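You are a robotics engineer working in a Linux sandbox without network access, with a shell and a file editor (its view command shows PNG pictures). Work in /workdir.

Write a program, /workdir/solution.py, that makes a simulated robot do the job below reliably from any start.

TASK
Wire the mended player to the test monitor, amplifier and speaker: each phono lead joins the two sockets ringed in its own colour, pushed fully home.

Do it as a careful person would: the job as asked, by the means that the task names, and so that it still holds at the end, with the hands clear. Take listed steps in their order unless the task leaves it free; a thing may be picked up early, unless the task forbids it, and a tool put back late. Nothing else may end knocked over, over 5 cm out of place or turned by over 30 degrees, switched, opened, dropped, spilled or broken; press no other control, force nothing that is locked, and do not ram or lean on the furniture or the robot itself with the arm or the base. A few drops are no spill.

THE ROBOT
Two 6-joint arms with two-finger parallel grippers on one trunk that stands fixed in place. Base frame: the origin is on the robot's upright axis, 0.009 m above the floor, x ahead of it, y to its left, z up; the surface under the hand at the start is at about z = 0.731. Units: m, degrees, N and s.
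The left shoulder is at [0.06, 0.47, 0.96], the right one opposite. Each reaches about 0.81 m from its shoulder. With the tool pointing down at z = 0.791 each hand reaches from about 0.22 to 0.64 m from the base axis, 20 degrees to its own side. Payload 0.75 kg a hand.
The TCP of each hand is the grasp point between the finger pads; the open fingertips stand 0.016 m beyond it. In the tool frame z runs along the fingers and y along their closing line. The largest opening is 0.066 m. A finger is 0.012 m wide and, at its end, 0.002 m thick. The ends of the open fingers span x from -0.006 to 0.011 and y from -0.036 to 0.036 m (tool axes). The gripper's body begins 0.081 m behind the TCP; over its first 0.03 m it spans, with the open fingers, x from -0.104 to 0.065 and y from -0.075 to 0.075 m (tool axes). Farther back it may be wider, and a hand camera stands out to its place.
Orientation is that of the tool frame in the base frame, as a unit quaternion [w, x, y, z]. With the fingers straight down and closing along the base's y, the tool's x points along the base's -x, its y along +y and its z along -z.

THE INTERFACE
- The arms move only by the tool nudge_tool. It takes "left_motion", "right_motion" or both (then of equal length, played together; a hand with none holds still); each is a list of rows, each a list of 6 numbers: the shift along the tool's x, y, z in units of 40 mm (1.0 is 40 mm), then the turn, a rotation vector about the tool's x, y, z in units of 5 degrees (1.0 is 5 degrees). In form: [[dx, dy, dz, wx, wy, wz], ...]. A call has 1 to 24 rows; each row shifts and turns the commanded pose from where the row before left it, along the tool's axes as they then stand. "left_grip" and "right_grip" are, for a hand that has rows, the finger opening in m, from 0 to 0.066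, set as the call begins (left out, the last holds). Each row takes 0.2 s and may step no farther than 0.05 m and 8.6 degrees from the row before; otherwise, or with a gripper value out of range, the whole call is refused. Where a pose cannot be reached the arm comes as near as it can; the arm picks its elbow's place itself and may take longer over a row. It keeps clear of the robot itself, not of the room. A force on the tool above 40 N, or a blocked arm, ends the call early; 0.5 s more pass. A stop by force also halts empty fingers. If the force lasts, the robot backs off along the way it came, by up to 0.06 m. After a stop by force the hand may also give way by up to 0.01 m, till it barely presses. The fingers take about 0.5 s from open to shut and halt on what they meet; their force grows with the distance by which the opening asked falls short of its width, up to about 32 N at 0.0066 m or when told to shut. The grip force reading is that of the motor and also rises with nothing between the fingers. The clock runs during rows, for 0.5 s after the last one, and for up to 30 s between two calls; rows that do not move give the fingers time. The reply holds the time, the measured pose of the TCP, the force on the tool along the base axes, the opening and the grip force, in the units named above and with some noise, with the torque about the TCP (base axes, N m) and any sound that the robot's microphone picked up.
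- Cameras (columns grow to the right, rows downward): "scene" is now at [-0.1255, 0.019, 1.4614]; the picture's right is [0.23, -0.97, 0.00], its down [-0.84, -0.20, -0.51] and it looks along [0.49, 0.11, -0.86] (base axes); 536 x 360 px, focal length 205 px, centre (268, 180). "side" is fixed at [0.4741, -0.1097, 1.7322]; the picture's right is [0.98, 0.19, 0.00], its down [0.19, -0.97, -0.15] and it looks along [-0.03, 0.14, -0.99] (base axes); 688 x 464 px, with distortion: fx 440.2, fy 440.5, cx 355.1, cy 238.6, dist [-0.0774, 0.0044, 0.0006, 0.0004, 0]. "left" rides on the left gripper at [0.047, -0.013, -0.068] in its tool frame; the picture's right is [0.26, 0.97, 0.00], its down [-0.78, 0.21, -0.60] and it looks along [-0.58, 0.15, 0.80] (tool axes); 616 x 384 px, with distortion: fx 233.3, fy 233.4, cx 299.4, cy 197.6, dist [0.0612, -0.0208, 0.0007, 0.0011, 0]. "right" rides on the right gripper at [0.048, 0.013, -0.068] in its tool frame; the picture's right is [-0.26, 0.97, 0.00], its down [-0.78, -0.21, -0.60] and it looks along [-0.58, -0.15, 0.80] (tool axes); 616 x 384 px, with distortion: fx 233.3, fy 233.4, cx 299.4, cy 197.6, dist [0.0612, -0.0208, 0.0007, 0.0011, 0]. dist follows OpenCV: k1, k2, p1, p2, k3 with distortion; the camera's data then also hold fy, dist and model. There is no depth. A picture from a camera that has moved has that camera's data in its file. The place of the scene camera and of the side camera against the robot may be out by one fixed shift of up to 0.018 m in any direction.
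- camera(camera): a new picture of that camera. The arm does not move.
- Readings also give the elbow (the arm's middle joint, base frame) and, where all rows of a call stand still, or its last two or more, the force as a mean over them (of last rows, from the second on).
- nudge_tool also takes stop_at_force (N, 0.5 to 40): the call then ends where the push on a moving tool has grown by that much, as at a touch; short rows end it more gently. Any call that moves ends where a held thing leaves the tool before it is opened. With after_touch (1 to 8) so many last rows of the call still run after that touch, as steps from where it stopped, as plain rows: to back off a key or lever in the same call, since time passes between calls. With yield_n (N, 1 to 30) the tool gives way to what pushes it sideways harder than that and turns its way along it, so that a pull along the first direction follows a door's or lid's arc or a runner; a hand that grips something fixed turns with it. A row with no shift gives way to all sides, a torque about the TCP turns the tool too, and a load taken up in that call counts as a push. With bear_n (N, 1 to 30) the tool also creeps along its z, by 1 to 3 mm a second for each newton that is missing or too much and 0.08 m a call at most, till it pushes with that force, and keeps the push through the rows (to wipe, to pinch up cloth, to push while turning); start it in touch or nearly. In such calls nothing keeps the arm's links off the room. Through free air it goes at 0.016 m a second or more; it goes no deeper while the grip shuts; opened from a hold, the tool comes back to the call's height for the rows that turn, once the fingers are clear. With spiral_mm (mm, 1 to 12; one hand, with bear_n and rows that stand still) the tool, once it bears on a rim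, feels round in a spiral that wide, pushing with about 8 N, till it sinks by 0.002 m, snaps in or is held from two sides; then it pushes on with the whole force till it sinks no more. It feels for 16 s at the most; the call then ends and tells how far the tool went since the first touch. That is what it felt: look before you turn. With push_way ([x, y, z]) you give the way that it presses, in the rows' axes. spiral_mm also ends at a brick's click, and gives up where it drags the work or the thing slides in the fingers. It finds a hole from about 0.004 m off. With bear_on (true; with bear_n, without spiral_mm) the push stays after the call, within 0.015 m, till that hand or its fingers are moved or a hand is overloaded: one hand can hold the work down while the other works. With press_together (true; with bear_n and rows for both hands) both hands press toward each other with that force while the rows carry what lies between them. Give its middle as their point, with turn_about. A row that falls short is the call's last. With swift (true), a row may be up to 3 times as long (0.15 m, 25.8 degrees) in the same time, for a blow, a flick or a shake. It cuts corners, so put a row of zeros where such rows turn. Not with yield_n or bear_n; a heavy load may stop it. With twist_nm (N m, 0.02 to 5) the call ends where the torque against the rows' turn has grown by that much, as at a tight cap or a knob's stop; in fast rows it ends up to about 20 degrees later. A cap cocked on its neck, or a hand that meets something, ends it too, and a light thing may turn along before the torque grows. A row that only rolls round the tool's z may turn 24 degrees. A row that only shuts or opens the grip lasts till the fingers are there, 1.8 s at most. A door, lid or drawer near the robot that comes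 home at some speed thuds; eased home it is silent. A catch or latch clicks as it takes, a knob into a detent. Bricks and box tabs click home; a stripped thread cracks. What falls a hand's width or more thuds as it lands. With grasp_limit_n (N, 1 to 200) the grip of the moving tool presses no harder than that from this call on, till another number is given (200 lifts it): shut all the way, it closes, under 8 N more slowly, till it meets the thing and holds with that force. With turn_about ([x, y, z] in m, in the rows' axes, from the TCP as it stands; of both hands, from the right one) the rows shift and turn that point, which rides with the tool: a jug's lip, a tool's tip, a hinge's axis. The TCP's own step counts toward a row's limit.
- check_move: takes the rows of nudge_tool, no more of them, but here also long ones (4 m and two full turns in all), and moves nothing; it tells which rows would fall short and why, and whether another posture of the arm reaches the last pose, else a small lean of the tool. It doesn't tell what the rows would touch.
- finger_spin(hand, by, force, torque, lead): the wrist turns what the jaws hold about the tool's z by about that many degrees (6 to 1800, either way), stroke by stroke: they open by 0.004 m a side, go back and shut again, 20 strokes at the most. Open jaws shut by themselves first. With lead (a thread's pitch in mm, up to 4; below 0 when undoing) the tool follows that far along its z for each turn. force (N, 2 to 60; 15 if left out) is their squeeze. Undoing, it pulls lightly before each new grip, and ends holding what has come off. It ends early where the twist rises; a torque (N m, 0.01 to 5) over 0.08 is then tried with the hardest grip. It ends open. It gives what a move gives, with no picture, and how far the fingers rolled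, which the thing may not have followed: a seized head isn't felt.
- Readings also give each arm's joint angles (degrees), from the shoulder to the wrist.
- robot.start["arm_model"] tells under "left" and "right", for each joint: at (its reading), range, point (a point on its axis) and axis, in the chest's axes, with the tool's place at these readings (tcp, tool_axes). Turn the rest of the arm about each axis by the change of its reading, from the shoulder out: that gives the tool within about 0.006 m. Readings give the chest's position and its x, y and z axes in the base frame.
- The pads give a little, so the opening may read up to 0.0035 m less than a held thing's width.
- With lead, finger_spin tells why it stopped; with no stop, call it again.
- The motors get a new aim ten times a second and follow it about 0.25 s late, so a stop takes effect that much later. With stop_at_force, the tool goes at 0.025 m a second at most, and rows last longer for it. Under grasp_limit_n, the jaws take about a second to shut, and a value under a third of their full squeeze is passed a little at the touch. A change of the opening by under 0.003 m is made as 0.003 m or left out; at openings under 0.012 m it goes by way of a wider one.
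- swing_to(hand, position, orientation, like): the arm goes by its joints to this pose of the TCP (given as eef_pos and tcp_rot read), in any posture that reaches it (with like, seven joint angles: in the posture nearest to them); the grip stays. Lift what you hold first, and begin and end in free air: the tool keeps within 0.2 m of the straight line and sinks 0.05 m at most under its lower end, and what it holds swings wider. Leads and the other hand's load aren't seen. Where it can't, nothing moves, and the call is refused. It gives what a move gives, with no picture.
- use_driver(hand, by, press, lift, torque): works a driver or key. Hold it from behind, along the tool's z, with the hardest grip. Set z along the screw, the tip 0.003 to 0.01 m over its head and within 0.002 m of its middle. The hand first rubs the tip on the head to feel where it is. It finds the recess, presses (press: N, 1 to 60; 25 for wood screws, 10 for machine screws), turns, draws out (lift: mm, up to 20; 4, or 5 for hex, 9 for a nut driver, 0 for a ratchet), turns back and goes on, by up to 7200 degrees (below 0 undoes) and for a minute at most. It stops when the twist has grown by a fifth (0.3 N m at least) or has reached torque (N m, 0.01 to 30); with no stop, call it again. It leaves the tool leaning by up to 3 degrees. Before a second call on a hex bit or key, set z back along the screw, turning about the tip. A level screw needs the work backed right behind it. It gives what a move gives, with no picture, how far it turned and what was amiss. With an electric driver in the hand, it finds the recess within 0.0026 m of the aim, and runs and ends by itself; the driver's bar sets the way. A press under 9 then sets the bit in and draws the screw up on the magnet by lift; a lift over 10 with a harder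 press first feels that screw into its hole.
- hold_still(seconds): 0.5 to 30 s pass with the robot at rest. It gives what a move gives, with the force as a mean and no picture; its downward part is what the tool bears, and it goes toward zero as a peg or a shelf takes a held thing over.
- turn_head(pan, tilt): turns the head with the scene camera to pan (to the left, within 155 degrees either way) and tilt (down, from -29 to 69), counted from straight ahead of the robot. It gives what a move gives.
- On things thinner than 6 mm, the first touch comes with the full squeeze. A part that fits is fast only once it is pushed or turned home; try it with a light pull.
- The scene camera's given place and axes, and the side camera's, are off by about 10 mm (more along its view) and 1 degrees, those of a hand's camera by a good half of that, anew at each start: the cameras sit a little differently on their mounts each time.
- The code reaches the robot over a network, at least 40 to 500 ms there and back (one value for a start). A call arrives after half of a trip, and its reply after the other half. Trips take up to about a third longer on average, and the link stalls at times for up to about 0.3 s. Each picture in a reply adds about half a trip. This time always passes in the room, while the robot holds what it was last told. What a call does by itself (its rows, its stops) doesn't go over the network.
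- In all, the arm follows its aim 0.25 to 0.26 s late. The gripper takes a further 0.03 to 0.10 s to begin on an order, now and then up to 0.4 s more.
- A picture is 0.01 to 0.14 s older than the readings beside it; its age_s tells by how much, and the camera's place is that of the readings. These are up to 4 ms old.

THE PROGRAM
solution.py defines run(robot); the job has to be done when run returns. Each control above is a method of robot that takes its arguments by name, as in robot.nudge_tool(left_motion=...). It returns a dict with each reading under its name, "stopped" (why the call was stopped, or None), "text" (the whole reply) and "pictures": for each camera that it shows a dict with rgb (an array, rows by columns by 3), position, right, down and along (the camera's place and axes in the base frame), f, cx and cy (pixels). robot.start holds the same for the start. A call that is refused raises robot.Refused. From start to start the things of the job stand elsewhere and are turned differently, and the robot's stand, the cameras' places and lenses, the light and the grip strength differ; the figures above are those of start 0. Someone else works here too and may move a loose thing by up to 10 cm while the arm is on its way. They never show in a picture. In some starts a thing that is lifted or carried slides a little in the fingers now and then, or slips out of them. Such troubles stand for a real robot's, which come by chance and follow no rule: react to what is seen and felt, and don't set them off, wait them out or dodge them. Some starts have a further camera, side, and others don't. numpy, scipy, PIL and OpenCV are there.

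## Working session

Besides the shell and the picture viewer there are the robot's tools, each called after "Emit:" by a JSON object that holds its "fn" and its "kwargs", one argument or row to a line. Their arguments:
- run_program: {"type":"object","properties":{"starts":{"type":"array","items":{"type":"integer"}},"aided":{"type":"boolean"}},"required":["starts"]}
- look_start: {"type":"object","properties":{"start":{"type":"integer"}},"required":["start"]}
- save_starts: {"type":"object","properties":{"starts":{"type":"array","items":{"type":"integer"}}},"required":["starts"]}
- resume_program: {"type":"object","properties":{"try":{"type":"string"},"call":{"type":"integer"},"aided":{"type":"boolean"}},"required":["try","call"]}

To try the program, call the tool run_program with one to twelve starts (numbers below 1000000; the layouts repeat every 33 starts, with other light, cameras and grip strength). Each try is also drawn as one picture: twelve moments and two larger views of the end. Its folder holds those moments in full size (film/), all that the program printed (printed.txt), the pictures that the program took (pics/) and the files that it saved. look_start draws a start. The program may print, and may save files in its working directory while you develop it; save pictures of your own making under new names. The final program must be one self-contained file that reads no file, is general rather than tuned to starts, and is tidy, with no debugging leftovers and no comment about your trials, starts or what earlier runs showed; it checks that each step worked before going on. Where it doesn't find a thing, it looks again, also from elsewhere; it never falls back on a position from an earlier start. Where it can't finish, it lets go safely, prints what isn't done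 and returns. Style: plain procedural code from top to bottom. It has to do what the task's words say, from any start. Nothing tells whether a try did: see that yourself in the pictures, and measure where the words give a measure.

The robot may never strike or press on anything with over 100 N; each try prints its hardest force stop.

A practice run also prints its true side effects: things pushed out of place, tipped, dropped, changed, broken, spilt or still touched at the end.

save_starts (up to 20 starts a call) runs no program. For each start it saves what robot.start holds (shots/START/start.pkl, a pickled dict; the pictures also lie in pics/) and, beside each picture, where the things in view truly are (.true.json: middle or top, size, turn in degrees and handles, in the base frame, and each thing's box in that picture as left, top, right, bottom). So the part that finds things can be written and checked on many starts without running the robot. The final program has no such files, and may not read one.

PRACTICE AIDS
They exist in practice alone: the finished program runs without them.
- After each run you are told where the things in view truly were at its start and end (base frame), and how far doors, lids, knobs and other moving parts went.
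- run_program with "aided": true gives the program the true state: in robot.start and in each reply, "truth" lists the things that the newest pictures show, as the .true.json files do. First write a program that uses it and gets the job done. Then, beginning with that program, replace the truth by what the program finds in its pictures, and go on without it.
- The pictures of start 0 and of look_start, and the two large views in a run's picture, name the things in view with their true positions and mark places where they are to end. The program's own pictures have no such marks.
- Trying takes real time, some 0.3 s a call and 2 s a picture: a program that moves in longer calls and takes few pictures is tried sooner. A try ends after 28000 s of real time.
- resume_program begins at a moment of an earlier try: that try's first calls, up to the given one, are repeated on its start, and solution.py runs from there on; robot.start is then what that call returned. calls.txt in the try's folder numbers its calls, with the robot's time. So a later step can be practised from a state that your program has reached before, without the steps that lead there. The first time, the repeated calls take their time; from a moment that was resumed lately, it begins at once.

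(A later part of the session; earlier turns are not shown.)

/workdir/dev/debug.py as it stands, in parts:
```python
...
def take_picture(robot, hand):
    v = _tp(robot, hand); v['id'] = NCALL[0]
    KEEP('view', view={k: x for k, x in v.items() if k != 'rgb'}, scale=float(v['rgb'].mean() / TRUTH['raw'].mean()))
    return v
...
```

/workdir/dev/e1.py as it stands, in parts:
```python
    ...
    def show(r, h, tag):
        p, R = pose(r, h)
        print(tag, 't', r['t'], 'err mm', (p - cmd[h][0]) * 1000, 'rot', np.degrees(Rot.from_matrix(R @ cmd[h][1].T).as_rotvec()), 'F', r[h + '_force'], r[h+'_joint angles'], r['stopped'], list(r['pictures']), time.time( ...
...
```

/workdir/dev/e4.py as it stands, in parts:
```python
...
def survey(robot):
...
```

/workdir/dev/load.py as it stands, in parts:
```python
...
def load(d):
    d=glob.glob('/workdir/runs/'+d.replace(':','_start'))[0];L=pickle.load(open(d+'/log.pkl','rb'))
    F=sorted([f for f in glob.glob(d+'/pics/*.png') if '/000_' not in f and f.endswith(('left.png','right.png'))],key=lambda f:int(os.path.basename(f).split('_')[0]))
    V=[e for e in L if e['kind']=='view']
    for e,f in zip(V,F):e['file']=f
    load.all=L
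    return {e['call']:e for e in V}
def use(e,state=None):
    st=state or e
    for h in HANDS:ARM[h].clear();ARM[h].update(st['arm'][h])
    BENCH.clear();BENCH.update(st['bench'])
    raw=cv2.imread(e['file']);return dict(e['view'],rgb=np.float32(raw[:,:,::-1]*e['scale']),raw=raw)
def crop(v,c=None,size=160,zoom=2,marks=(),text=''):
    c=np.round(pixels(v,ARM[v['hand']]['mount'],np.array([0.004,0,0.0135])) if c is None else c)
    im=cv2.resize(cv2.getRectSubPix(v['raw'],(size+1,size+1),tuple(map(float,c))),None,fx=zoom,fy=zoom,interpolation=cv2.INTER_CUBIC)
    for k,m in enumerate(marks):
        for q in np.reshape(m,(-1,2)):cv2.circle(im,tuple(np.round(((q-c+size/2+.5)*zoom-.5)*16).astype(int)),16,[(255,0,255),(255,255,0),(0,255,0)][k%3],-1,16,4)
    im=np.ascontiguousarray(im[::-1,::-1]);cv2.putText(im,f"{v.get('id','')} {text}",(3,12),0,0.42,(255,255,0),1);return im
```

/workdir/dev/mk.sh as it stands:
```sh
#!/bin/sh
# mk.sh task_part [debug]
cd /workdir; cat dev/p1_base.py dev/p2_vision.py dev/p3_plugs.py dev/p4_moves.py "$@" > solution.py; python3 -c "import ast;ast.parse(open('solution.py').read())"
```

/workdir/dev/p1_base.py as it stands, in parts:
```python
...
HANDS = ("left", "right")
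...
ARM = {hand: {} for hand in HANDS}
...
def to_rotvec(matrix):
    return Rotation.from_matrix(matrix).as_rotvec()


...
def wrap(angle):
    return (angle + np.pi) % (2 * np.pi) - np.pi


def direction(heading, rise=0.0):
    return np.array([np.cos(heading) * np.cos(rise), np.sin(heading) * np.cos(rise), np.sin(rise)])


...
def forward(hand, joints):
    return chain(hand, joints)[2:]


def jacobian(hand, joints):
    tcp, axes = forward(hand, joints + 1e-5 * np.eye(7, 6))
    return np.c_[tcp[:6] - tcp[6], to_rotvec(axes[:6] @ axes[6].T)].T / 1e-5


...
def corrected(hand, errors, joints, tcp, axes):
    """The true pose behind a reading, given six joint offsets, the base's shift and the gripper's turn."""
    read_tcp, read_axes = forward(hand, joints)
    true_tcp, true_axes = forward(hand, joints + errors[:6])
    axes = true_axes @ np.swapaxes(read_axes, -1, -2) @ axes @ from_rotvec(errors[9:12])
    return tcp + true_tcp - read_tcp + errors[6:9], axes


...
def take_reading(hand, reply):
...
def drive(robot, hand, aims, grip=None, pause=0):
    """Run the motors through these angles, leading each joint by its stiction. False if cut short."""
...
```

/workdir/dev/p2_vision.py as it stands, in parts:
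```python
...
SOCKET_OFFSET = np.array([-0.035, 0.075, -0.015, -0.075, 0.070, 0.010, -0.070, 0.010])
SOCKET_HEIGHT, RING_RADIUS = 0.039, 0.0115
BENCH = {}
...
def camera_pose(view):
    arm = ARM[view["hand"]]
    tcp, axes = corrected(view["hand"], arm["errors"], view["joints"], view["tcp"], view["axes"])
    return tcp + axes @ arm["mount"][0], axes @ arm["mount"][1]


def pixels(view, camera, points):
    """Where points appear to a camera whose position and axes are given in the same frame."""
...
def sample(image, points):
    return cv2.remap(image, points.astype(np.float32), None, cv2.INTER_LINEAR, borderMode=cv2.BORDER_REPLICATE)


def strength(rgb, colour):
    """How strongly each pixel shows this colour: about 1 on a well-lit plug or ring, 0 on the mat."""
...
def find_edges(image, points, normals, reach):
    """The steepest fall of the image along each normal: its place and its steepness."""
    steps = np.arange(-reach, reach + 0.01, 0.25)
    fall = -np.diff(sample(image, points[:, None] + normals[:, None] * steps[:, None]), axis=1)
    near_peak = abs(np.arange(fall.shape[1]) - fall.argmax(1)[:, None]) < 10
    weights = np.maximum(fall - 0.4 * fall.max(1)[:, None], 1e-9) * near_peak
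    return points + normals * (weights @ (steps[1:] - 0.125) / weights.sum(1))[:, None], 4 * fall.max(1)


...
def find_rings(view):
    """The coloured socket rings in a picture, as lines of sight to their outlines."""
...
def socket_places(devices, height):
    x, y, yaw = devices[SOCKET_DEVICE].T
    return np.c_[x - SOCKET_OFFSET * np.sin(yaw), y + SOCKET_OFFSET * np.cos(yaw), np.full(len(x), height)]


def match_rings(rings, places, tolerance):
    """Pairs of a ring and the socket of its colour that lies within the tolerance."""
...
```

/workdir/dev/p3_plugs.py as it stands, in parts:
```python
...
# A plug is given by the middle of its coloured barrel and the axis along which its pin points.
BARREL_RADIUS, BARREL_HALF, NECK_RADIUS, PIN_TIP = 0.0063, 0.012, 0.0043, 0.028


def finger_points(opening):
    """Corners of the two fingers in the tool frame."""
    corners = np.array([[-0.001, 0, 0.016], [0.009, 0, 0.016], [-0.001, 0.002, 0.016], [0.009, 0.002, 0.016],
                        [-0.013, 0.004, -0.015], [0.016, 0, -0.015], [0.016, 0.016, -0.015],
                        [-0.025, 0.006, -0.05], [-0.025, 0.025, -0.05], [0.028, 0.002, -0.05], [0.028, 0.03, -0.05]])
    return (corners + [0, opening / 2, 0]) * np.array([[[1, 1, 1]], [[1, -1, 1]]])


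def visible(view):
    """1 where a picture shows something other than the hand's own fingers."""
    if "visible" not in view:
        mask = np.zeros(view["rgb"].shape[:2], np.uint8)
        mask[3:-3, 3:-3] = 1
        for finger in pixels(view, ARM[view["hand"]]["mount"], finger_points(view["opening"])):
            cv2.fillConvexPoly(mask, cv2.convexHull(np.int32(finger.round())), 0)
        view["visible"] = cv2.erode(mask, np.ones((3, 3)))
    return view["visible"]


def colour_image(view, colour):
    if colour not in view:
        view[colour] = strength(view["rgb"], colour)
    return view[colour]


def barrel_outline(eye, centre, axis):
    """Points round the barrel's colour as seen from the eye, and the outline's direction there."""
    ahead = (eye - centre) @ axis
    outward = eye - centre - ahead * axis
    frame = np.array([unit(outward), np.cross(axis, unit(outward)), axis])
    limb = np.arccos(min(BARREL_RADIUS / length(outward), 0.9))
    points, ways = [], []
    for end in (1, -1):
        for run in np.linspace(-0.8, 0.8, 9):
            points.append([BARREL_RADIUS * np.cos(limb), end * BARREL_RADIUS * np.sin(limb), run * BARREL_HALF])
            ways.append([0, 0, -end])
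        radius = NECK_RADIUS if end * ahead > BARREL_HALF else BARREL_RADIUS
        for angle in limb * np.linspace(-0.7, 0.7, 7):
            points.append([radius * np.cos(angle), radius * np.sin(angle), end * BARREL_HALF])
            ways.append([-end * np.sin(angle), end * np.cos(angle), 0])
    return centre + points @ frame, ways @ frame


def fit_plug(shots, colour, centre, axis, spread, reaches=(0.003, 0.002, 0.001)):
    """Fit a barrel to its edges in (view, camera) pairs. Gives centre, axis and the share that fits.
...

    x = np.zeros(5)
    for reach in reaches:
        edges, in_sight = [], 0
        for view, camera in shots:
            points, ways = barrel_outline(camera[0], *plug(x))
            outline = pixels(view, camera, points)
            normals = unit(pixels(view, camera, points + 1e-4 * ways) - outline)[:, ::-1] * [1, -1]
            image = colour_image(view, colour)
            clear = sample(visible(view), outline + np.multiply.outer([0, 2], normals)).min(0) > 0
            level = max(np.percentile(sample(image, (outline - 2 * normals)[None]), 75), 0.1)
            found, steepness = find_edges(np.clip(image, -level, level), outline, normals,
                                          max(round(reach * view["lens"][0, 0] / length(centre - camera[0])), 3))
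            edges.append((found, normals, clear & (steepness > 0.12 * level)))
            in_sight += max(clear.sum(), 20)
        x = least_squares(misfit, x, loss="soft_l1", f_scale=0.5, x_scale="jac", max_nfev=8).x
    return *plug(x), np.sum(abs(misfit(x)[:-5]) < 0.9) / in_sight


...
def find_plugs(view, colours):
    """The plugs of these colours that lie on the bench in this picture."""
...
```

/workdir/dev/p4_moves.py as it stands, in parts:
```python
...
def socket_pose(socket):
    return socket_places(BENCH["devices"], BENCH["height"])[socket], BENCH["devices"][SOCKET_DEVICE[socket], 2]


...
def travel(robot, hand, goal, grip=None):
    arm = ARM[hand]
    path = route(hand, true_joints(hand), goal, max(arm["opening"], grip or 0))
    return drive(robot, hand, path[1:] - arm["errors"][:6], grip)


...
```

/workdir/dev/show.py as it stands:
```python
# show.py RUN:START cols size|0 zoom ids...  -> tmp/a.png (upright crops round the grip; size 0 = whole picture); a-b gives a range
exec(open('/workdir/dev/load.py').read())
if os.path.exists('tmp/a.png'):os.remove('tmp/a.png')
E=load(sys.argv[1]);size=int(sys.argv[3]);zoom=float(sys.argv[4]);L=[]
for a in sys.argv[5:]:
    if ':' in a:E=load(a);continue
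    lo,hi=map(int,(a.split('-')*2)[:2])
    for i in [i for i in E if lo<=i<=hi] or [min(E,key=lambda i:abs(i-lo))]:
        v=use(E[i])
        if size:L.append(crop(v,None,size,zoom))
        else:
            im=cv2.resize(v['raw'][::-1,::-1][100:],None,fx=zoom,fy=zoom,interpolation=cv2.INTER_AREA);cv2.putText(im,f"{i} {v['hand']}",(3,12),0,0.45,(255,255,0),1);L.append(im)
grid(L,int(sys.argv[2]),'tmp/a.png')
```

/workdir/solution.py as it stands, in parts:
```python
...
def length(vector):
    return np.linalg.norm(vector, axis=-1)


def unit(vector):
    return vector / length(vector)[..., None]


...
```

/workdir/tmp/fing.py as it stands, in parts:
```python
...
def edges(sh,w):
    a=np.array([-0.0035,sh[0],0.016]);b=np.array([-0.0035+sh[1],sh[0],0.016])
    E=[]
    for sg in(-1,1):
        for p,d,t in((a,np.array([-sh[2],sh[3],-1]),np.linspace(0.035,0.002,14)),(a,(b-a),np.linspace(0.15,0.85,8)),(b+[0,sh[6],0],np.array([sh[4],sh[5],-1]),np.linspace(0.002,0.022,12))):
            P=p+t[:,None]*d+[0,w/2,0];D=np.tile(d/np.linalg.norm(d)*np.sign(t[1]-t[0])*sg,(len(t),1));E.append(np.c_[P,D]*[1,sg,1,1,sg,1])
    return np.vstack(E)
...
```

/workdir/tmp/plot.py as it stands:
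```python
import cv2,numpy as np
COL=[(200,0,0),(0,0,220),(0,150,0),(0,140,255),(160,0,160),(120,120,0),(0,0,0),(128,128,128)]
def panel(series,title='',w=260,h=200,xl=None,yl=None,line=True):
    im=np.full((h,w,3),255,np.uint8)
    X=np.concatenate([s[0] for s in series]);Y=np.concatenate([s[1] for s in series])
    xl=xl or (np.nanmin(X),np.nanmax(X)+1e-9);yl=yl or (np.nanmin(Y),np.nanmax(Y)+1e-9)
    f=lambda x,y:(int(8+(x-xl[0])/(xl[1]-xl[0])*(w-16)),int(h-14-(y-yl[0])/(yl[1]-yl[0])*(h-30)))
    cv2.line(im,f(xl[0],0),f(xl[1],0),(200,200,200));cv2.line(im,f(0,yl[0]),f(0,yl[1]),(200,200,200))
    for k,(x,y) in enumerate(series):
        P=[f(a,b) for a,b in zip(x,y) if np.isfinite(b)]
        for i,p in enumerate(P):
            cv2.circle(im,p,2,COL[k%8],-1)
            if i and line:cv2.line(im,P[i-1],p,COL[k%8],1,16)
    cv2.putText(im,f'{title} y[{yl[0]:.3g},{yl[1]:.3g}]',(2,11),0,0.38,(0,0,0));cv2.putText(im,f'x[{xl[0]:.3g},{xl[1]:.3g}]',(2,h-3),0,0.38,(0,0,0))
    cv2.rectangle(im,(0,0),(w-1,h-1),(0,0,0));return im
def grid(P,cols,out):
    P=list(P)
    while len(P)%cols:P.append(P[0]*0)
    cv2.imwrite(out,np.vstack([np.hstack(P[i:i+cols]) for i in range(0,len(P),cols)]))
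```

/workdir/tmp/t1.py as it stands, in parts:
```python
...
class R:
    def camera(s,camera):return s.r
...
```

View /workdir/tmp/a.png

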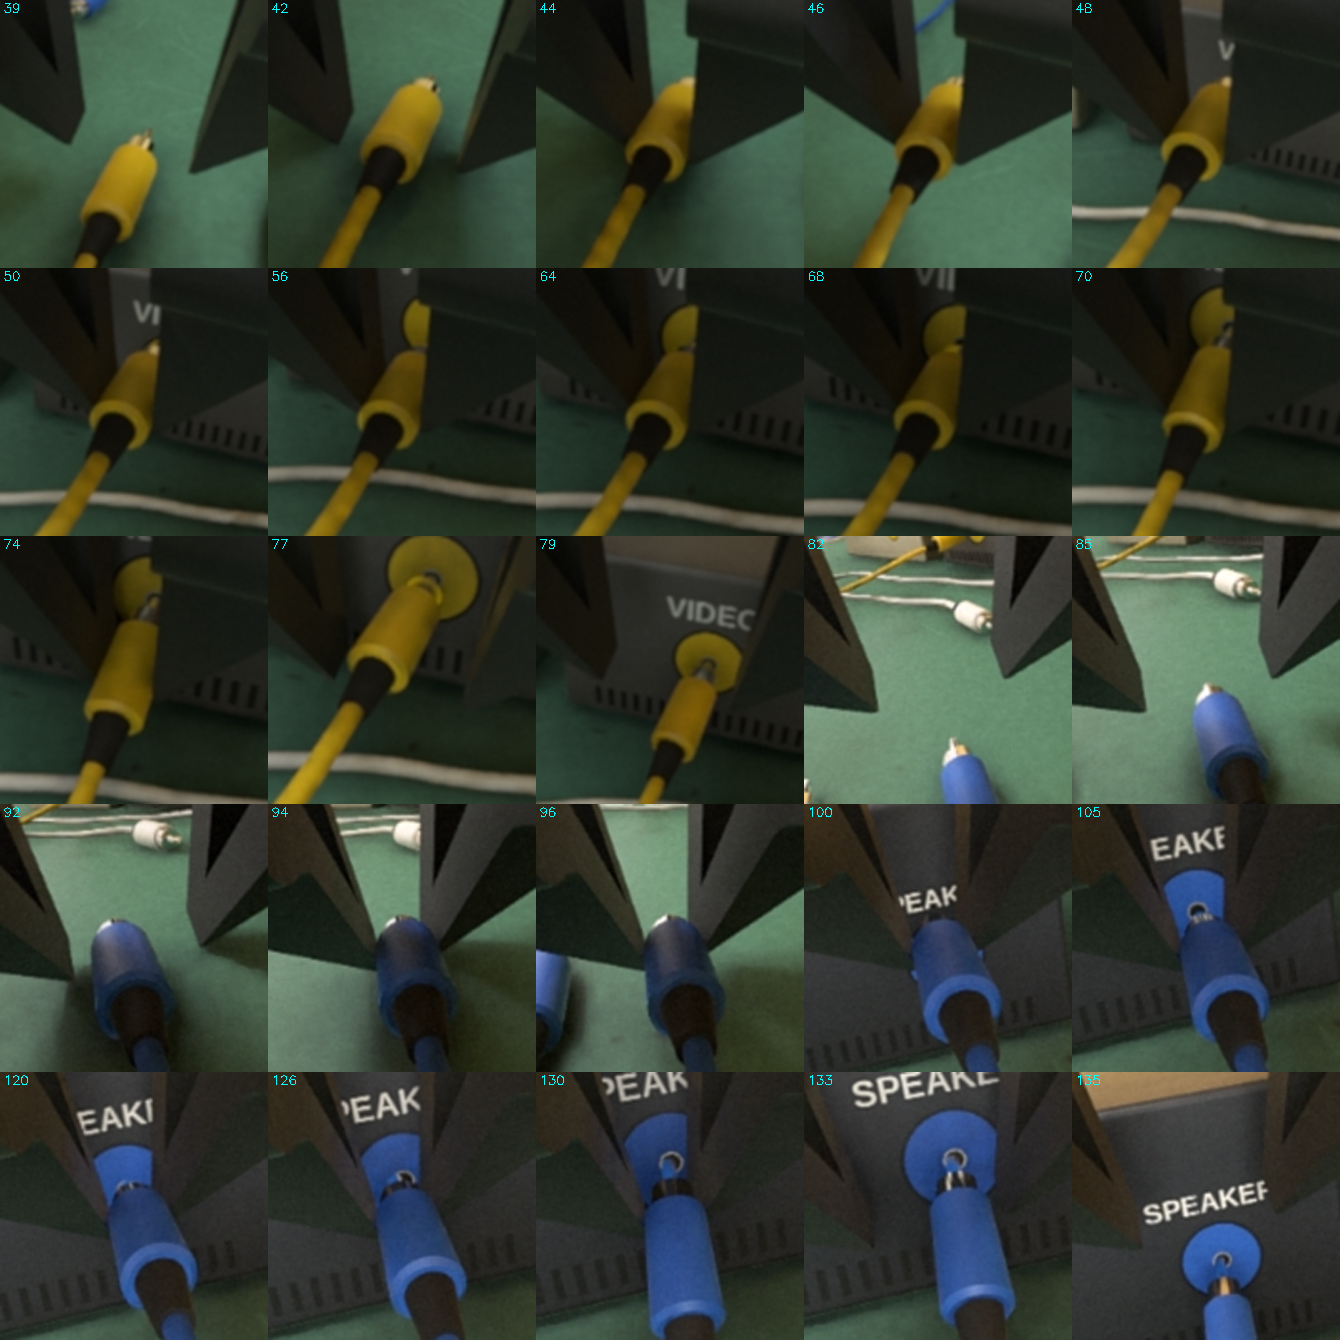

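```bash
cd /workdir && cat > tmp/k.py <<'E'
exec(open('dev/load.py').read())
for s in (0,10,19):
  log=pickle.load(open(f'runs/005_start{s}/log.pkl','rb'))
  for h in HANDS:
    X=[];Y=[]
    for l in log:
        if l[0] in('go','hold'):
            take_reading(h,l[2]);a=ARM[h]
            if abs(a['joints'][4])<0.25:continue
            X.append(wrap(a['joints']-l[1][h]));Y.append(jacobian(h,a['joints']).T@np.r_[a['force'],l[2][h+'_wrist_torque']])
    X=np.array(X)[-27:];Y=np.array(Y)[-27:]
    print(s,h,np.array([np.polyfit(X[:,j],Y[:,j],1)[0] for j in range(6)]).round(),np.array([np.corrcoef(X[:,j],Y[:,j])[0,1] for j in range(6)]),np.degrees(np.ptp(X,axis=0)/2))
E
python3 tmp/k.py; for s in 10 19; do grep -E "\] (at -|fit|shut|open|end)" runs/007_start$s/printed.txt | sed 's/  */ /g' | cut -c1-170; done
```

```text
0 left [ -27.   47.  133.   29. -108.    7.] [-0.31  0.91  0.87  0.56 -0.59  0.41] [0.5  1.   0.75 0.65 0.45 0.5 ]
0 right [  99.   59.  134.   -3. -122.    6.] [ 0.89  0.87  0.9  -0.12 -0.65  0.66] [0.6  0.9  0.75 0.65 0.4  0.85]
10 left [ -57.   39.  176.   33. -141.    7.] [-0.7   0.8   0.94  0.43 -0.63  0.4 ] [0.5  0.85 0.7  0.55 0.4  0.45]
10 right [ 120.   59.  144.   -7. -139.    6.] [ 0.9   0.88  0.9  -0.23 -0.75  0.31] [0.55 0.8  0.65 0.65 0.4  0.5 ]
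19 left [ -78.   59.  156.   33. -110.    7.] [-0.62  0.86  0.88  0.59 -0.6   0.36] [0.4  0.85 0.6  0.7  0.4  0.55]
19 right [  98.   56.  155.   -4. -148.    8.] [ 0.92  0.9   0.92 -0.1  -0.73  0.69] [0.6  0.8  0.55 0.45 0.4  0.75]
[37] fit [ 0.1 -1.3 0.9] 7.182 [ 0.3 0. -0.1] 1.0 [([0.345, 0.194, 0.74], -1.0, 90), ([0.389, 0.194, 0.74], -4.0, 90)]
[40] fit [-0.3 0.2 0.5] 7.688 [0. 0. 0.2] 1.0 [([0.345, 0.194, 0.74], -1.0, 90), ([0.389, 0.194, 0.74], -4.0, 90)]
[48] shut 10.9 [-2.8 -0.6 6.3]
[69] at -0.002 [-0.6 -0.7 1.2] [-5.6 5.7 2.6] 10.9
[71] at -0.006 [ 1.7 -0.6 -1.4] [-7.3 6.1 2.3] 10.9
[73] at -0.012 [ 3.9 0. -2.4] [-18.5 10.7 6.7] 10.9
[75] at -0.018 [10.2 -0.6 -7. ] [-23.7 12.5 8.4] 11.2
[77] at -0.024 [13.1 -0.5 -7.6] [-30.3 16. 6.8] 11.2
[81] open [([0.343, 0.192, 0.74], 16.0, 90), ([0.528, 0.141, 0.766], 43.0, 100)]
[83] end [([0.343, 0.192, 0.74], 16.0, 90), ([0.528, 0.141, 0.766], 43.0, 100)]
[86] fit [ 0.5 2.5 -0.3] 6.017 [ 0.8 0. -0.4] 1.0 [([0.329, -0.1, 0.74], 180.0, 90), ([0.373, -0.101, 0.74], 180.0, 90)]
[88] fit [-0. -2.4 2.1] 8.108 [ 0.1 -0. -1.3] 0.953 [([0.329, -0.1, 0.74], 180.0, 90), ([0.373, -0.101, 0.74], 180.0, 90)]
[93] shut 10.9 [-2.1 -2.7 3.6]
[118] at -0.002 [ 0.5 -0.1 -0.3] [-5.2 -4. 2.7] 10.9
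[120] at -0.006 [ 3. 0.7 -1.2] [-7.3 -2.8 3. ] 10.9
[122] at -0.012 [ 4.4 0.8 -2.6] [-17.6 -7. 7.6] 10.9
[124] at -0.018 [ 9.5 0.9 -6.4] [-31. -11.9 14.7] 10.9
[126] at -0.024 [ 9.6 0.4 -6.4] [-4.9 -2.5 3.6] 10.9
[130] open [([0.329, -0.103, 0.74], 1.0, 90), ([0.522, -0.256, 0.765], -149.0, 101)]
[132] end [([0.329, -0.103, 0.74], 1.0, 90), ([0.522, -0.256, 0.765], -149.0, 101)]
[37] fit [-0.8 2. 4.1] 10.464 [ 0.2 0.1 -1.6] 1.0 [([0.335, 0.098, 0.736], 19.0, 90), ([0.376, 0.113, 0.736], 16.0, 90)]
[39] fit [ 0.2 -0.3 -0.5] 9.917 [-0.2 -0.1 0.7] 0.984 [([0.335, 0.098, 0.736], 19.0, 90), ([0.376, 0.113, 0.736], 16.0, 90)]
[43] shut 10.9 [0.1 1.2 2.6]
[73] at -0.002 [-0.3 0.2 0.5] [-7. 5.2 2.2] 10.9
[75] at -0.006 [ 1.1 -0.3 -0.7] [-12.3 6.6 5. ] 10.9
[77] at -0.012 [ 2.5 -0.1 -6. ] [-18.1 10.5 4. ] 11.2
[79] at -0.018 [ 7.1 1.2 -8.5] [-24.9 12.2 3.5] 11.2
[81] at -0.024 [17.1 -2.6 -4.6] [-26.2 9.9 -0.5] 11.2
[85] open [([0.335, 0.098, 0.736], 20.0, 90), ([0.501, 0.174, 0.762], -42.0, 100)]
[87] end [([0.335, 0.098, 0.736], 20.0, 90), ([0.501, 0.174, 0.762], -42.0, 100)]
[90] fit [-1.3 1.8 -0.3] 6.007 [-0.8 -0.3 -0.6] 1.0 [([0.374, -0.024, 0.736], -162.0, 90), ([0.416, -0.01, 0.736], -162.0, 90)]
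[92] fit [ 0.5 -2.3 2. ] 8.051 [ 0. -0. -1.5] 0.984 [([0.374, -0.024, 0.736], -162.0, 90), ([0.416, -0.01, 0.736], -162.0, 90)]
[96] shut 10.9 [1.5 1.4 2.7]
[119] at -0.002 [ 0.7 0.2 -0.1] [-4.9 -1.1 3. ] 10.9
[121] at -0.006 [ 3.5 0.1 -1.2] [-8.6 -3.8 3.3] 10.9
[123] at -0.012 [ 6.7 0.7 -2. ] [-16.4 -6.8 8.8] 10.9
[125] at -0.018 [ 9. 1.1 -4.8] [-29.4 -12. 14.8] 10.9
[127] at -0.024 [19.2 2.2 -7.7] [-25.5 -10.2 7.7] 11.2
[131] open [([0.374, -0.024, 0.736], -163.0, 90), ([0.533, -0.219, 0.763], 133.0, 97)]
[133] end [([0.374, -0.024, 0.736], -163.0, 90), ([0.533, -0.219, 0.763], 133.0, 97)]
```

```bash
cd /workdir && cat > tmp/k.py <<'E'
exec(open('dev/load.py').read())
S=[[] for j in range(6)]
for s in (0,10,19):
  E=load(f'007:{s}')
  for h in HANDS:
    X=[];Y=[]
    for e in E.values():
        a=e['arm'][h]
        if e['view']['hand']!=h or e['call']<36 or not a['preload'].any():continue
        X.append(np.degrees(a['joints']-a['aim']-a['preload']));Y.append(jacobian(h,a['joints'])[:3].T@a['force'])
    X=np.array(X);Y=np.array(Y)
    for j in range(6):S[j].append((X[:,j],Y[:,j]))
grid([panel(S[j],f'j{j} Nm vs deg',400,280,line=False) for j in range(6)],3,'tmp/a.png')
E
python3 tmp/k.py
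```

```text
(no output)
```

View /workdir/tmp/a.png

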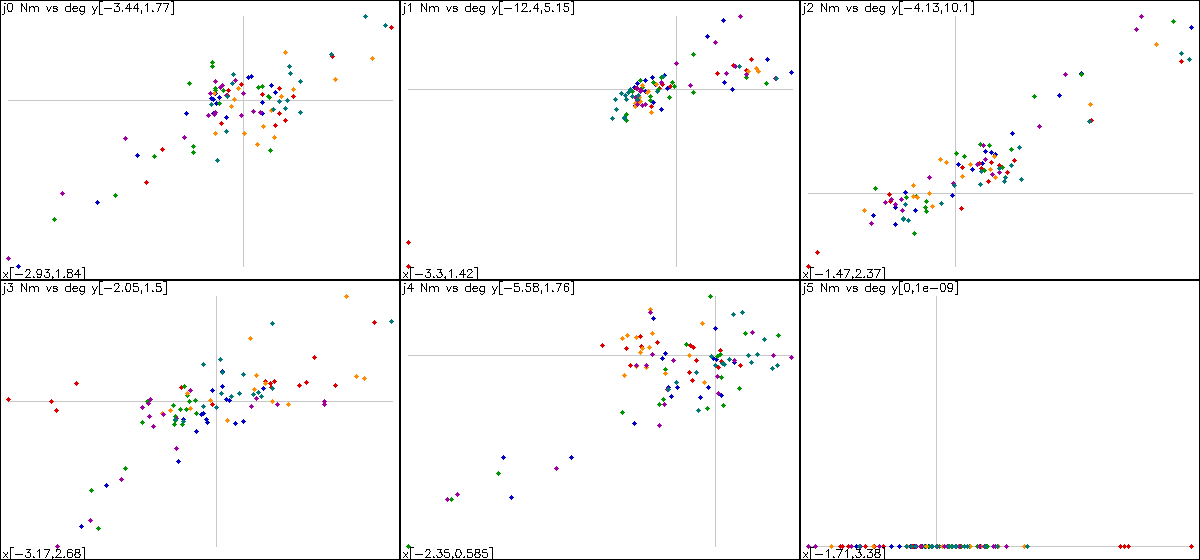

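```bash
cd /workdir
python3 - <<'E'
s=open('dev/p2_vision.py').read()
s=s.replace("0.039, 0.0115","0.037, 0.0115")
s=s.replace('''"""The steepest fall of the image along each normal: its place and its steepness."""''','''"""The steepest fall (or change of colour) along each normal: its place and its steepness."""''')
s=s.replace('''    near_peak =''','''    if fall.ndim == 3:
        fall = length(fall)
    near_peak =''')
open('dev/p2_vision.py','w').write(s)
s=open('dev/p3_plugs.py').read()
s=s.replace("0.0063, 0.012, 0.0043, 0.028","0.0062, 0.012, 0.0043, 0.030")
a=s.index('def visible');b=s.index('def barrel_outline')
s=s[:a]+'''def visible(view):
    """1 where the hand's own fingers hide nothing. The far one can't hide a plug that they hold."""
    if "visible" not in view:
        mount = ARM[view["hand"]]["mount"]
        mask = np.zeros(view["rgb"].shape[:2], np.uint8)
        mask[3:-3, 3:-3] = 1
        for finger, side in zip(pixels(view, mount, finger_points(view["opening"])), (1, -1)):
            if view["opening"] > 0.016 or side * mount[0][1] > 0.004:
                cv2.fillConvexPoly(mask, cv2.convexHull(np.int32(finger.round())), 0)
        view["visible"] = mask
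    return view["visible"]


def colour_image(view, colour):
    """The strength of a colour, whether in light or shade."""
    if colour not in view:
        view[colour] = strength(view["rgb"], colour) / (cv2.GaussianBlur(view["rgb"], (0, 0), 0.7).max(2) + 0.2)
    return view[colour]


'''+s[b:]
a=s.index("            image = colour_image(view, colour)\n            clear");b=s.index("            in_sight += ")
s=s[:a]+'''            clear = sample(visible(view), outline + np.multiply.outer([0, 2], normals)).min(0) > 0
            found, steepness = find_edges(colour_image(view, colour).clip(-0.1, 0.3), outline, normals,
                                          max(round(reach * view["lens"][0, 0] / length(centre - camera[0])), 3))
            edges.append((find_edges(view["rgb"], found, normals, 2)[0], normals, clear & (steepness > 0.05)))
'''+s[b:]
s=s.replace('''        radius = NECK_RADIUS if end * ahead > BARREL_HALF else BARREL_RADIUS
        for angle in limb * np.linspace(-0.7, 0.7, 7):
            points.append([radius * np.cos(angle), radius * np.sin(angle), end * BARREL_HALF])''','''        radius = NECK_RADIUS if end * ahead > BARREL_HALF else BARREL_RADIUS
        for angle in limb * np.linspace(-0.7, 0.7, 7):
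            points.append([radius * np.cos(angle), radius * np.sin(angle), end * (BARREL_HALF - CH * (radius - NECK_RADIUS))])''')
s=s.replace("def finger_points","CH = 0.3\ndef finger_points")
open('dev/p3_plugs.py','w').write(s)
E
cat > tmp/t5.py <<'E'
exec(open('dev/load.py').read())
L=[]
for s in (0,10,19):
    E=load(f'007:{s}');ids=list(E)
    for h,col in(('left','yellow'),('right','blue')):
        I=[i for i in ids if i>35 and E[i]['view']['hand']==h][:9]
        V=[use(E[i]) for i in I];BENCH['table']+=0.002;C=[camera_pose(v) for v in V];M=ARM[h]['mount']
        def tool(cam):A=cam[1]@M[1].T;return cam[0]-A@M[0],A
        t,A=tool(C[2]);p=min(find_plugs(V[0],[col]),key=lambda p:length(p['centre']-t));c,a=p['centre'],p['axis']
        print(s,col,(M[0]*1000).round())
        for k in([0],[0,1],[0,1,2],[2]):
            c,a,sh=fit_plug([(V[j],C[j]) for j in k],col,c,a,np.array([.01,.01,.003,.3,.03]));print('  ',k,(c-t)@A*1000,'%.1f %.1f'%((c[2]-BENCH['table'])*1000,a[2]*57),round(sh,2))
        L.append(crop(V[2],None,100,2.6,[pixels(V[2],C[2],barrel_outline(C[2][0],c,a)[0])]))
        held=(c-t)@A*[1,0,1],unit(a@A*[1,0,1])
        for j in (3,4,5,7):
            t,A=tool(C[j]);c,a,sh=fit_plug([(V[j],C[j])],col,t+A@held[0],A@held[1],np.array([.002,.0005,.002,.02,.05]));print('   held',(c-t)@A*1000,(a@A-held[1])*57,'tip',(c+PIN_TIP*a-t)@A*1000,round(sh,2))
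            L.append(crop(V[j],None,100,2.6,[pixels(V[j],C[j],barrel_outline(C[j][0],c,a)[0])]))
grid(L[:10]+L[20:],5,'tmp/a.png')
E
rm tmp/a.png; python3 tmp/t5.py
```

```text
0 yellow [ 52. -21. -75.]
   [0] [ 4.38 -0.79 10.08] 8.0 -0.1 0.94
   [0, 1] [ 3.66 -0.57 12.69] 6.0 1.8 0.98
   [0, 1, 2] [ 3.72 -0.6  12.51] 6.1 1.7 0.96
   [2] [ 4.36 -0.83 11.55] 6.7 1.0 0.94
   held [ 5.12 -0.11 10.18] [-0.02  0.86 -0.06] tip [-22.22   0.34  22.52] 0.65
   held [ 4.74  0.02 10.79] [0.05 0.26 0.1 ] tip [-22.57   0.16  23.22] 0.65
   held [ 5.01 -0.1  10.52] [0.28 0.32 0.61] tip [-22.17   0.07  23.21] 0.4
   held [ 4.94 -0.12 10.43] [0.03 0.59 0.06] tip [-22.37   0.19  22.83] 0.4
0 blue [ 48.   7. -76.]
   [0] [11.57  3.46  5.35] 5.0 -0.0 0.94
   [0, 1] [11.    3.45  9.42] 2.3 0.3 0.62
   [0, 1, 2] [11.95  3.26 11.25] 0.3 4.4 0.43
   [2] [16.35  3.63  2.48] 4.1 0.4 1.0
   held [15.82  0.51  4.07] [-0.55 -4.07 -0.89] tip [-7.27 -1.63 23.11] 0.74
   held [15.86  0.64  3.64] [-0.86 -3.53 -1.2 ] tip [-7.39 -1.22 22.52] 0.89
   held [17.82  0.13  1.59] [-1.64 -0.87 -2.02] tip [-5.84 -0.33 20.04] 0.96
   held [17.73  0.14  1.57] [-1.86 -0.77 -2.3 ] tip [-6.04 -0.26 19.86] 0.93
10 yellow [ 50. -16. -73.]
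   [0] [ 6.05 -0.13 10.52] 8.4 -0.5 1.0
   [0, 1] [ 5.31 -0.11 13.03] 6.5 1.4 0.92
   [0, 1, 2] [ 5.78 -0.19 11.45] 7.7 0.9 0.9
   [2] [ 5.94 -0.2  10.94] 8.1 1.1 0.97
   held [6.63 0.05 9.95] [0.77 0.43 1.67] tip [-20.4    0.28  22.96] 0.8
   held [ 6.12  0.21 10.64] [0.7  0.58 1.51] tip [-20.96   0.51  23.56] 0.8
   held [ 6.23  0.22 10.37] [0.57 0.38 1.24] tip [-20.91   0.42  23.15] 0.75
   held [6.65 0.21 9.85] [0.87 1.23 1.85] tip [-20.33   0.86  22.95] 0.8Traceback (most recent call last):
  File "/workdir/tmp/t5.py", line 9, in <module>
    t,A=tool(C[2]);p=min(find_plugs(V[0],[col]),key=lambda p:length(p['centre']-t));c,a=p['centre'],p['axis']
                     ~~~^^^^^^^^^^^^^^^^^^^^^^^^^^^^^^^^^^^^^^^^^^^^^^^^^^^^^^^^^^^
ValueError: min() iterable argument is empty
```

View /workdir/tmp/a.png

```text
The path /workdir/tmp/a.png does not exist. Please provide a valid path.
```

```bash
cd /workdir && cat > tmp/t6.py <<'E'
exec(open('dev/load.py').read())
L=[]
for s in (0,10,19):
    E=load(f'007:{s}');ids=list(E)
    for h,col in(('left','yellow'),('right','blue')):
        I=[i for i in ids if i>35 and E[i]['view']['hand']==h][:9]
        V=[use(E[i]) for i in I];BENCH['table']+=0.002;C=[camera_pose(v) for v in V];M=ARM[h]['mount']
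        def tool(cam):A=cam[1]@M[1].T;return cam[0]-A@M[0],A
        t,A=tool(C[2]);c=t+A@([0.004,0,0.012] if (s,col)!=(0,'blue') else [0.014,0.003,0.004]);a=unit(-A[:,0]*[1,1,0])
        print(s,col,(M[0]*1000).round(),[len(find_plugs(v,[col])) for v in V[:3]])
        for k in(0,1,2):
            c1,a1,sh=fit_plug([(V[k],C[k])],col,c,a,np.array([.01,.01,.01,.3,.01]),(0.005,0.003,0.002,0.001));print('  ',k,(c1-t)@A*1000,'%.1f %.1f'%((c1[2]-BENCH['table'])*1000,a1[2]*57),round(sh,2))
            if col=='blue' or s==0:L.append(crop(V[k],pixels(V[k],C[k],c1),80,4,[pixels(V[k],C[k],barrel_outline(C[k][0],c1,a1)[0])]))
grid(L,4,'tmp/a.png')
E
python3 tmp/t6.py
```

```text
0 yellow [ 52. -21. -75.] [2, 2, 2]
   0 [ 4.39 -0.81 10.03] 8.0 -0.1 0.94
   1 [ 4.63 -1.07 10.66] 7.4 0.4 0.94
   2 [ 4.69 -0.93 11.08] 7.0 0.3 0.91
0 blue [ 48.   7. -76.] [2, 1, 0]
   0 [11.53  3.45  5.55] 4.9 0.0 0.91
   1 [15.83  3.82  3.61] 3.6 0.5 0.97
   2 [16.5   3.63  2.23] 4.2 0.1 1.0
10 yellow [ 50. -16. -73.] [2, 2, 2]
   0 [ 5.99 -0.12 10.64] 8.3 -0.2 0.97
   1 [ 6.47 -0.71 10.48] 8.3 0.1 0.97
   2 [ 6.21 -0.26 10.58] 8.3 0.6 0.97
10 blue [ 46.   7. -72.] [0, 1, 0]
   0 [ 3.24  0.18 16.89] 4.6 -0.3 1.0
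   1 [ 3.05 -0.06 15.42] 5.9 -0.4 1.0
   2 [ 2.85  0.27 14.74] 6.5 -0.8 1.0
19 yellow [ 49.  -8. -77.] [2, 1, 1]
   0 [ 3.93 -1.   12.61] 9.4 -0.1 1.0
   1 [ 4.23 -0.93 12.99] 8.9 0.1 1.0
   2 [ 4.09 -0.94 12.92] 9.1 0.1 0.97
19 blue [ 44.   7. -64.] [1, 1, 0]
   0 [ 3.84 -0.37 15.61] 4.7 -0.5 1.0
   1 [ 3.37 -0.24 14.98] 5.4 -0.6 1.0
   2 [ 2.04 -0.39 16.4 ] 5.2 -0.1 0.97
```

View /workdir/tmp/a.png

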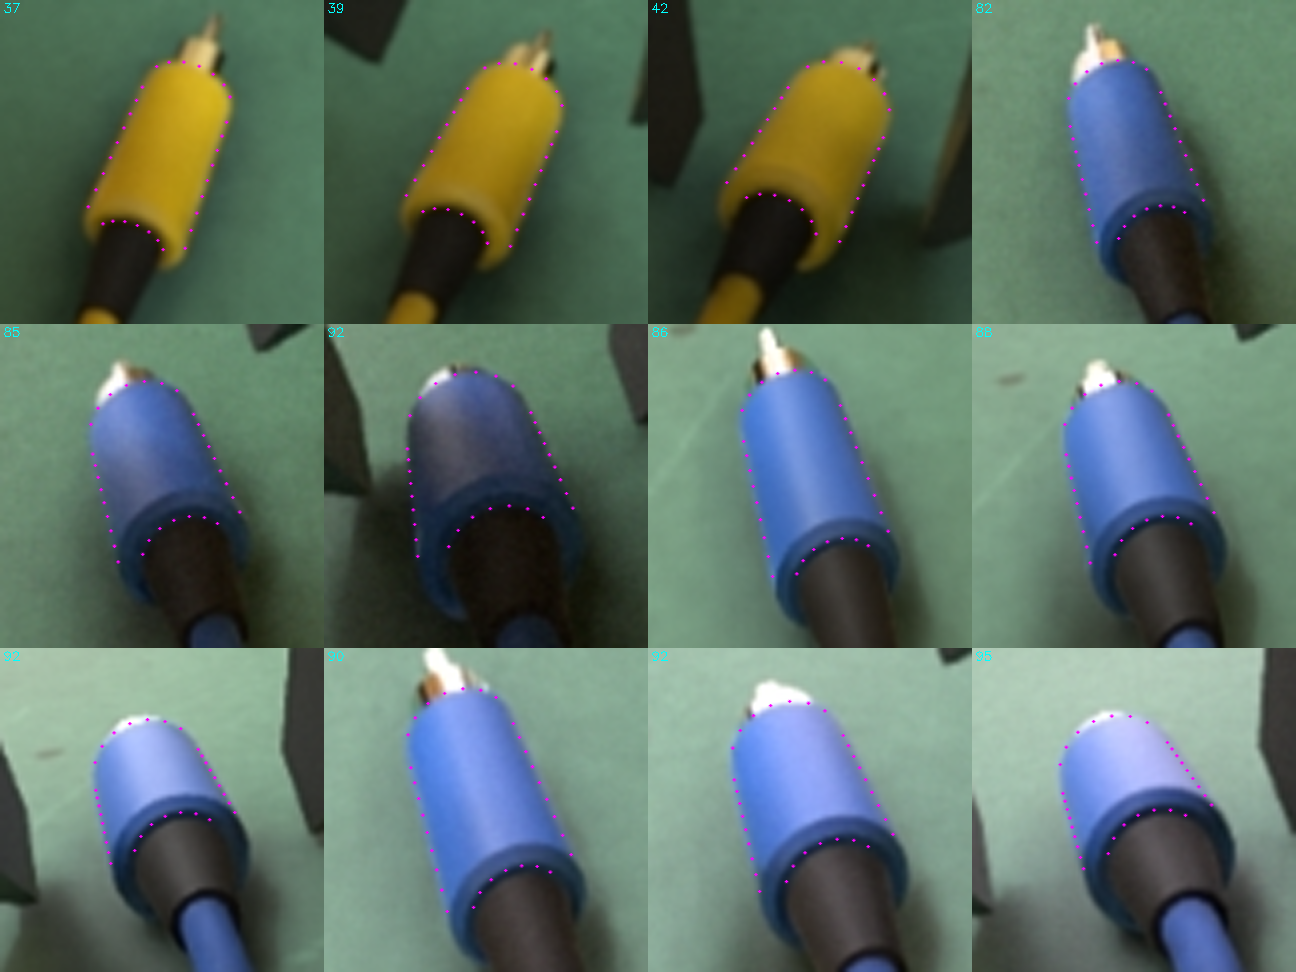

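```bash
cd /workdir && cat > tmp/t7.py <<'E'
exec(open('dev/load.py').read())
import json
for s in (0,10,19):
    E=load(f'007:{s}')
    print(s,*['%d:%.1f/%.1f/%d'%(i,length(e['view']['tcp']-e['arm'][e['view']['hand']]['tcp'])*1000,57*length(to_rotvec(e['view']['axes']@e['arm'][e['view']['hand']]['axes'].T)),json.load(open(e['file'][:-3]+'json')).get('age_s',0)*1000) for i,e in E.items() if length(e['view']['tcp']-e['arm'][e['view']['hand']]['tcp'])>0.0007 or i in(82,85)])
E=load('007:0')
for i in(82,85,92,94,96):
    a=E[i]['arm']['right'];print(np.degrees(a['joints']),np.degrees(a['aim']+a['preload']),(forward('right',a['joints'])[0]-a['tcp'])*1000)
E
python3 tmp/t7.py; sed -n 79,88p runs/007_start0/calls.txt
```

```text
0 6:0.7/0.1/17 14:1.0/0.1/15 37:1.3/0.2/39 39:0.8/0.2/19 61:1.2/0.3/21 79:0.7/0.0/22 82:0.6/0.2/38 85:0.1/0.2/21 98:1.3/0.3/32 100:1.1/0.1/33
10 40:0.8/0.2/56 59:0.9/0.4/38
19 10:0.7/0.1/102 14:0.9/0.3/89 34:1.5/0.3/93 37:0.9/0.3/93 48:0.8/0.1/107 80:1.7/0.2/109 82:0.8/0.1/79 85:0.4/0.0/100 90:1.2/0.1/90 99:0.7/0.3/88 103:0.7/0.2/78 109:0.9/0.1/103 118:1.2/0.3/99 128:1.0/0.1/99
[  49.9   34.7  105.5 -102.1   -9.2   84.5] [  49.46   35.01  105.16 -102.05   -9.39   84.19] [-0.07  0.39  0.49]
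[ 50.2  38.8 104.  -89.1  -8.4  72.2] [ 50.23  39.26 104.66 -86.59  -8.44  69.72] [-0.07  0.07  0.21]
[ 50.1  42.6 101.3 -75.4  -8.7  57.8] [ 51.11  45.9  102.67 -74.87  -8.52  57.06] [0.29 0.33 0.18]
[ 49.9  42.6 101.2 -77.   -8.5  59.6] [ 51.11  45.9  102.67 -74.87  -8.52  57.06] [-0.54 -0.04 -0.16]
[  51.3   39.4  103.4 -107.    -8.9   89.8] [  51.49   38.47  104.05 -103.83   -8.94   86.42] [-0.53 -0.05 -0.38]
79 105.5 s camera
80 111.0 s nudge_tool
81 115.2 s nudge_tool
82 115.4 s camera
83 117.2 s nudge_tool
84 118.1 s nudge_tool
85 118.2 s camera
86 119.8 s nudge_tool
87 120.8 s nudge_tool
88 121.9 s nudge_tool
```

```bash
cd /workdir && cat > tmp/t7.py <<'E'
exec(open('dev/load.py').read())
E=load('007:0');L=[]
for i in(82,85,92,96):
    v=use(E[i]);cam=camera_pose(v);print(i,cam[0]*1000)
    for r,k in match_rings(find_rings(v),socket_places(BENCH['devices'],BENCH['height']),0.1):
        X=(socket_pose(k)[0]-cam[0])@cam[1];print('   ring',k,(r['rays'].mean(0)[:2]-X[:2]/X[2])*233,length(X).round(2))
    for col,c,hd in(('white',[.4599,.0734,.7395],-100),('white',[.5043,.0663,.7395],-100),('yellow',[.2927,.145,.7395],-113),('blue',[.3365,-.0146,.7385],69),('blue',[.377,-.0325,.7385],67.5)):
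        c=np.array(c);c1,a,sh=fit_plug([(v,cam)],col,c,direction(np.radians(hd)),np.array([.01,.01,.01,.3,.01]),(0.008,0.005,0.003,0.002,0.001))
        if sh>0.6:print('  ',col,pixels(v,cam,c1)-pixels(v,cam,c),(c1-c)*1000,round(sh,2),length(c-cam[0]).round(2))
E
python3 tmp/t7.py
```

```text
82 [ 335.31 -112.5   819.21]
   white [3.37 4.6 ] [-1.64  2.21  5.12] 0.72 0.24
   blue [-3.29  9.91] [2.25 1.11 2.59] 0.94 0.13
   blue [ 0.39 10.01] [3.11 4.39 0.7 ] 0.94 0.12
85 [ 336.39 -108.47  794.94]
   blue [-1.95 -0.49] [ 0.52 -1.95  0.61] 0.94 0.11
   blue [-1.68  0.06] [ 0.97  0.34 -0.65] 0.97 0.1
92 [ 344.83 -100.55  776.75]
   blue [-2.51 -1.6 ] [ 0.63 -2.12  0.13] 1.0 0.09
   blue [-2.91 -0.36] [ 0.61 -0.94 -0.08] 1.0 0.08
96 [ 326.58 -107.68  791.  ]
   blue [-1.67  0.18] [ 0.96  3.03 -1.98] 0.92 0.11
```

```bash
cd /workdir && cat > tmp/t8.py <<'E'
exec(open('dev/load.py').read())
for s in (0,10,19):
  E=load(f'007:{s}')
  for h,col in(('left','yellow'),('right','blue')):
    R=[]
    for i,e in E.items():
        a=e['arm'][h]
        if e['view']['hand']!=h or a['opening']>0.012 or length(a['force'])>12:continue
        v=use(e);t,A=corrected(h,a['errors'],v['joints'],v['tcp'],v['axes'])
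        P=np.array([x['centre'] for x in e['truth'] if x['name']==col+' phono plug']);p=P[length(P-t).argmin()]
        R.append(np.r_[(p-t)@A*1000,np.degrees(a['aim']+a['preload']-a['joints'])[:3]])
    R=np.array(R);R[:,:3]-=np.median(R[:,:3],0);print(s,h);print(R.T.round(1))
E
python3 tmp/t8.py
cat > dev/e5.py <<'E'
def run(robot):
    plugs = survey(robot); h = 'right'; arm = ARM[h]
    for Q in ([49.9, 34.7, 105.5, -102.1, -9.2, 84.5], [40, 20, 125, -88, 22, 115]):
        q = np.radians(Q)
        travel(robot, h, q + arm['errors'][:6], 0.066)
        take_picture(robot, h); robot.hold_still(seconds=2); take_picture(robot, h)
        for j in (2, 1, 4, 3, 0):
            for d in (-1, 0, 1, 0)[:4]:
                drive(robot, h, [q + np.radians(1.0 * d) * np.eye(6)[j]], None, 3); take_picture(robot, h)
E
dev/mk.sh dev/e4.py dev/e5.py dev/debug.py
```

```text
0 left
[[-7.5 -7.5 -0.   0.3  0.4  0.6  0.  -0. ]
 [ 5.   4.7  0.1 -0.3  0.4 -0.2 -0.1 -0.7]
 [ 3.3  2.2 -0.3  0.1 -0.1 -0.5  0.3 -0.1]
 [-0.2 -0.1  0.3  0.4  0.3  0.4  0.4  0.4]
 [-0.6 -1.1  0.4  0.3  0.1  0.3  0.3  0.5]
 [ 0.5 -0.2 -0.4 -0.3 -0.   0.  -0.3 -0.4]]
0 right
[[-2.1 -0.2 -0.9 -0.3  0.4  0.   0.3  0.1  2.7]
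 [ 9.8  0.  -0.2  0.7 -0.1 -0.3 -0.2  0.1  0.7]
 [-0.4  0.   0.1  0.9  0.4 -0.3 -0.3 -0.   2.2]
 [ 0.2 -0.2 -0.6 -0.2  0.3 -0.4 -0.4 -0.5  0. ]
 [-0.9 -0.7  0.5 -0.5  0.2  0.1  0.4  0.4  0. ]
 [ 0.6 -0.4 -0.5 -0.1 -0.2 -0.3 -0.4 -0.6  0. ]]
10 left
[[-0.2  0.1  0.   0.6  0.5 -0.2 -0.2 -0.6  0.3]
 [17.  16.8  0.6  0.6  0.  -0.6 -0.1 -0.1 -0.5]
 [ 1.1  1.7 -0.3 -0.4  0.3  0.   0.1 -0.5 -0.2]
 [ 0.6  0.3  0.4  0.3  0.3  0.3 -0.2  0.4  0.7]
 [ 0.6 -0.9  0.4  0.1  0.3  0.2 -0.2  0.2  0.3]
 [ 0.3  0.3 -0.6 -0.  -0.3 -0.3  0.4 -0.1 -0.3]]
10 right
[[ 1.8  2.3 -0.2  0.1 -0.5 -0.4 -0.8  0.2 -0.1  0.6]
 [10.1 10.3  1.6  0.2 -0.2  0.1 -0.2 -0.4 -0.1 -0.1]
 [-1.5 -1.3  0.2  0.3  0.  -0.1  0.4 -0.   0.1 -1.9]
 [ 0.2 -0.2 -0.  -0.2 -0.5  0.1 -0.3 -0.4 -0.6  0. ]
 [ 0.5 -1.   0.4  0.5  0.5 -1.   0.2  0.4  0.3  0. ]
 [ 0.4  0.9 -0.4 -0.4  0.3  0.4  0.2  0.1 -0.4  0. ]]
19 left
[[ 1.6  1.4 -0.4  0.4 -0.4 -0.   0.  -0.4]
 [11.9 12.   0.1 -0.8 -0.3 -0.6 -0.   0. ]
 [ 1.   0.5 -0.2 -0.   0.6  0.  -0.4 -0.2]
 [ 0.4  0.   0.1  0.2  0.3  0.4  0.3  0.4]
 [ 0.5 -0.9  0.5  0.4 -0.2 -0.7 -0.6  0.2]
 [ 0.5  0.5 -0.3 -0.2  0.  -0.4  0.3 -0.3]]
19 right
[[ 6.9  6.5 -0.8 -0.2 -0.7 -0.1  0.2  0.   0.1]
 [ 2.4  2.8  0.3 -0.   0.  -0.3  0.  -0.7 -0.3]
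 [-6.1 -6.4 -0.3  0.   0.3  0.3 -0.3  0.2  0.4]
 [-0.4  0.3  0.2 -0.5 -0.4 -0.7 -0.5 -0.6 -0.7]
 [ 0.6 -1.2  0.6  0.8  0.2  0.5  0.5  0.6  0.6]
 [ 0.5  0.5  0.  -0.7 -0.5 -0.3 -0.3 -0.5 -0.6]]
```

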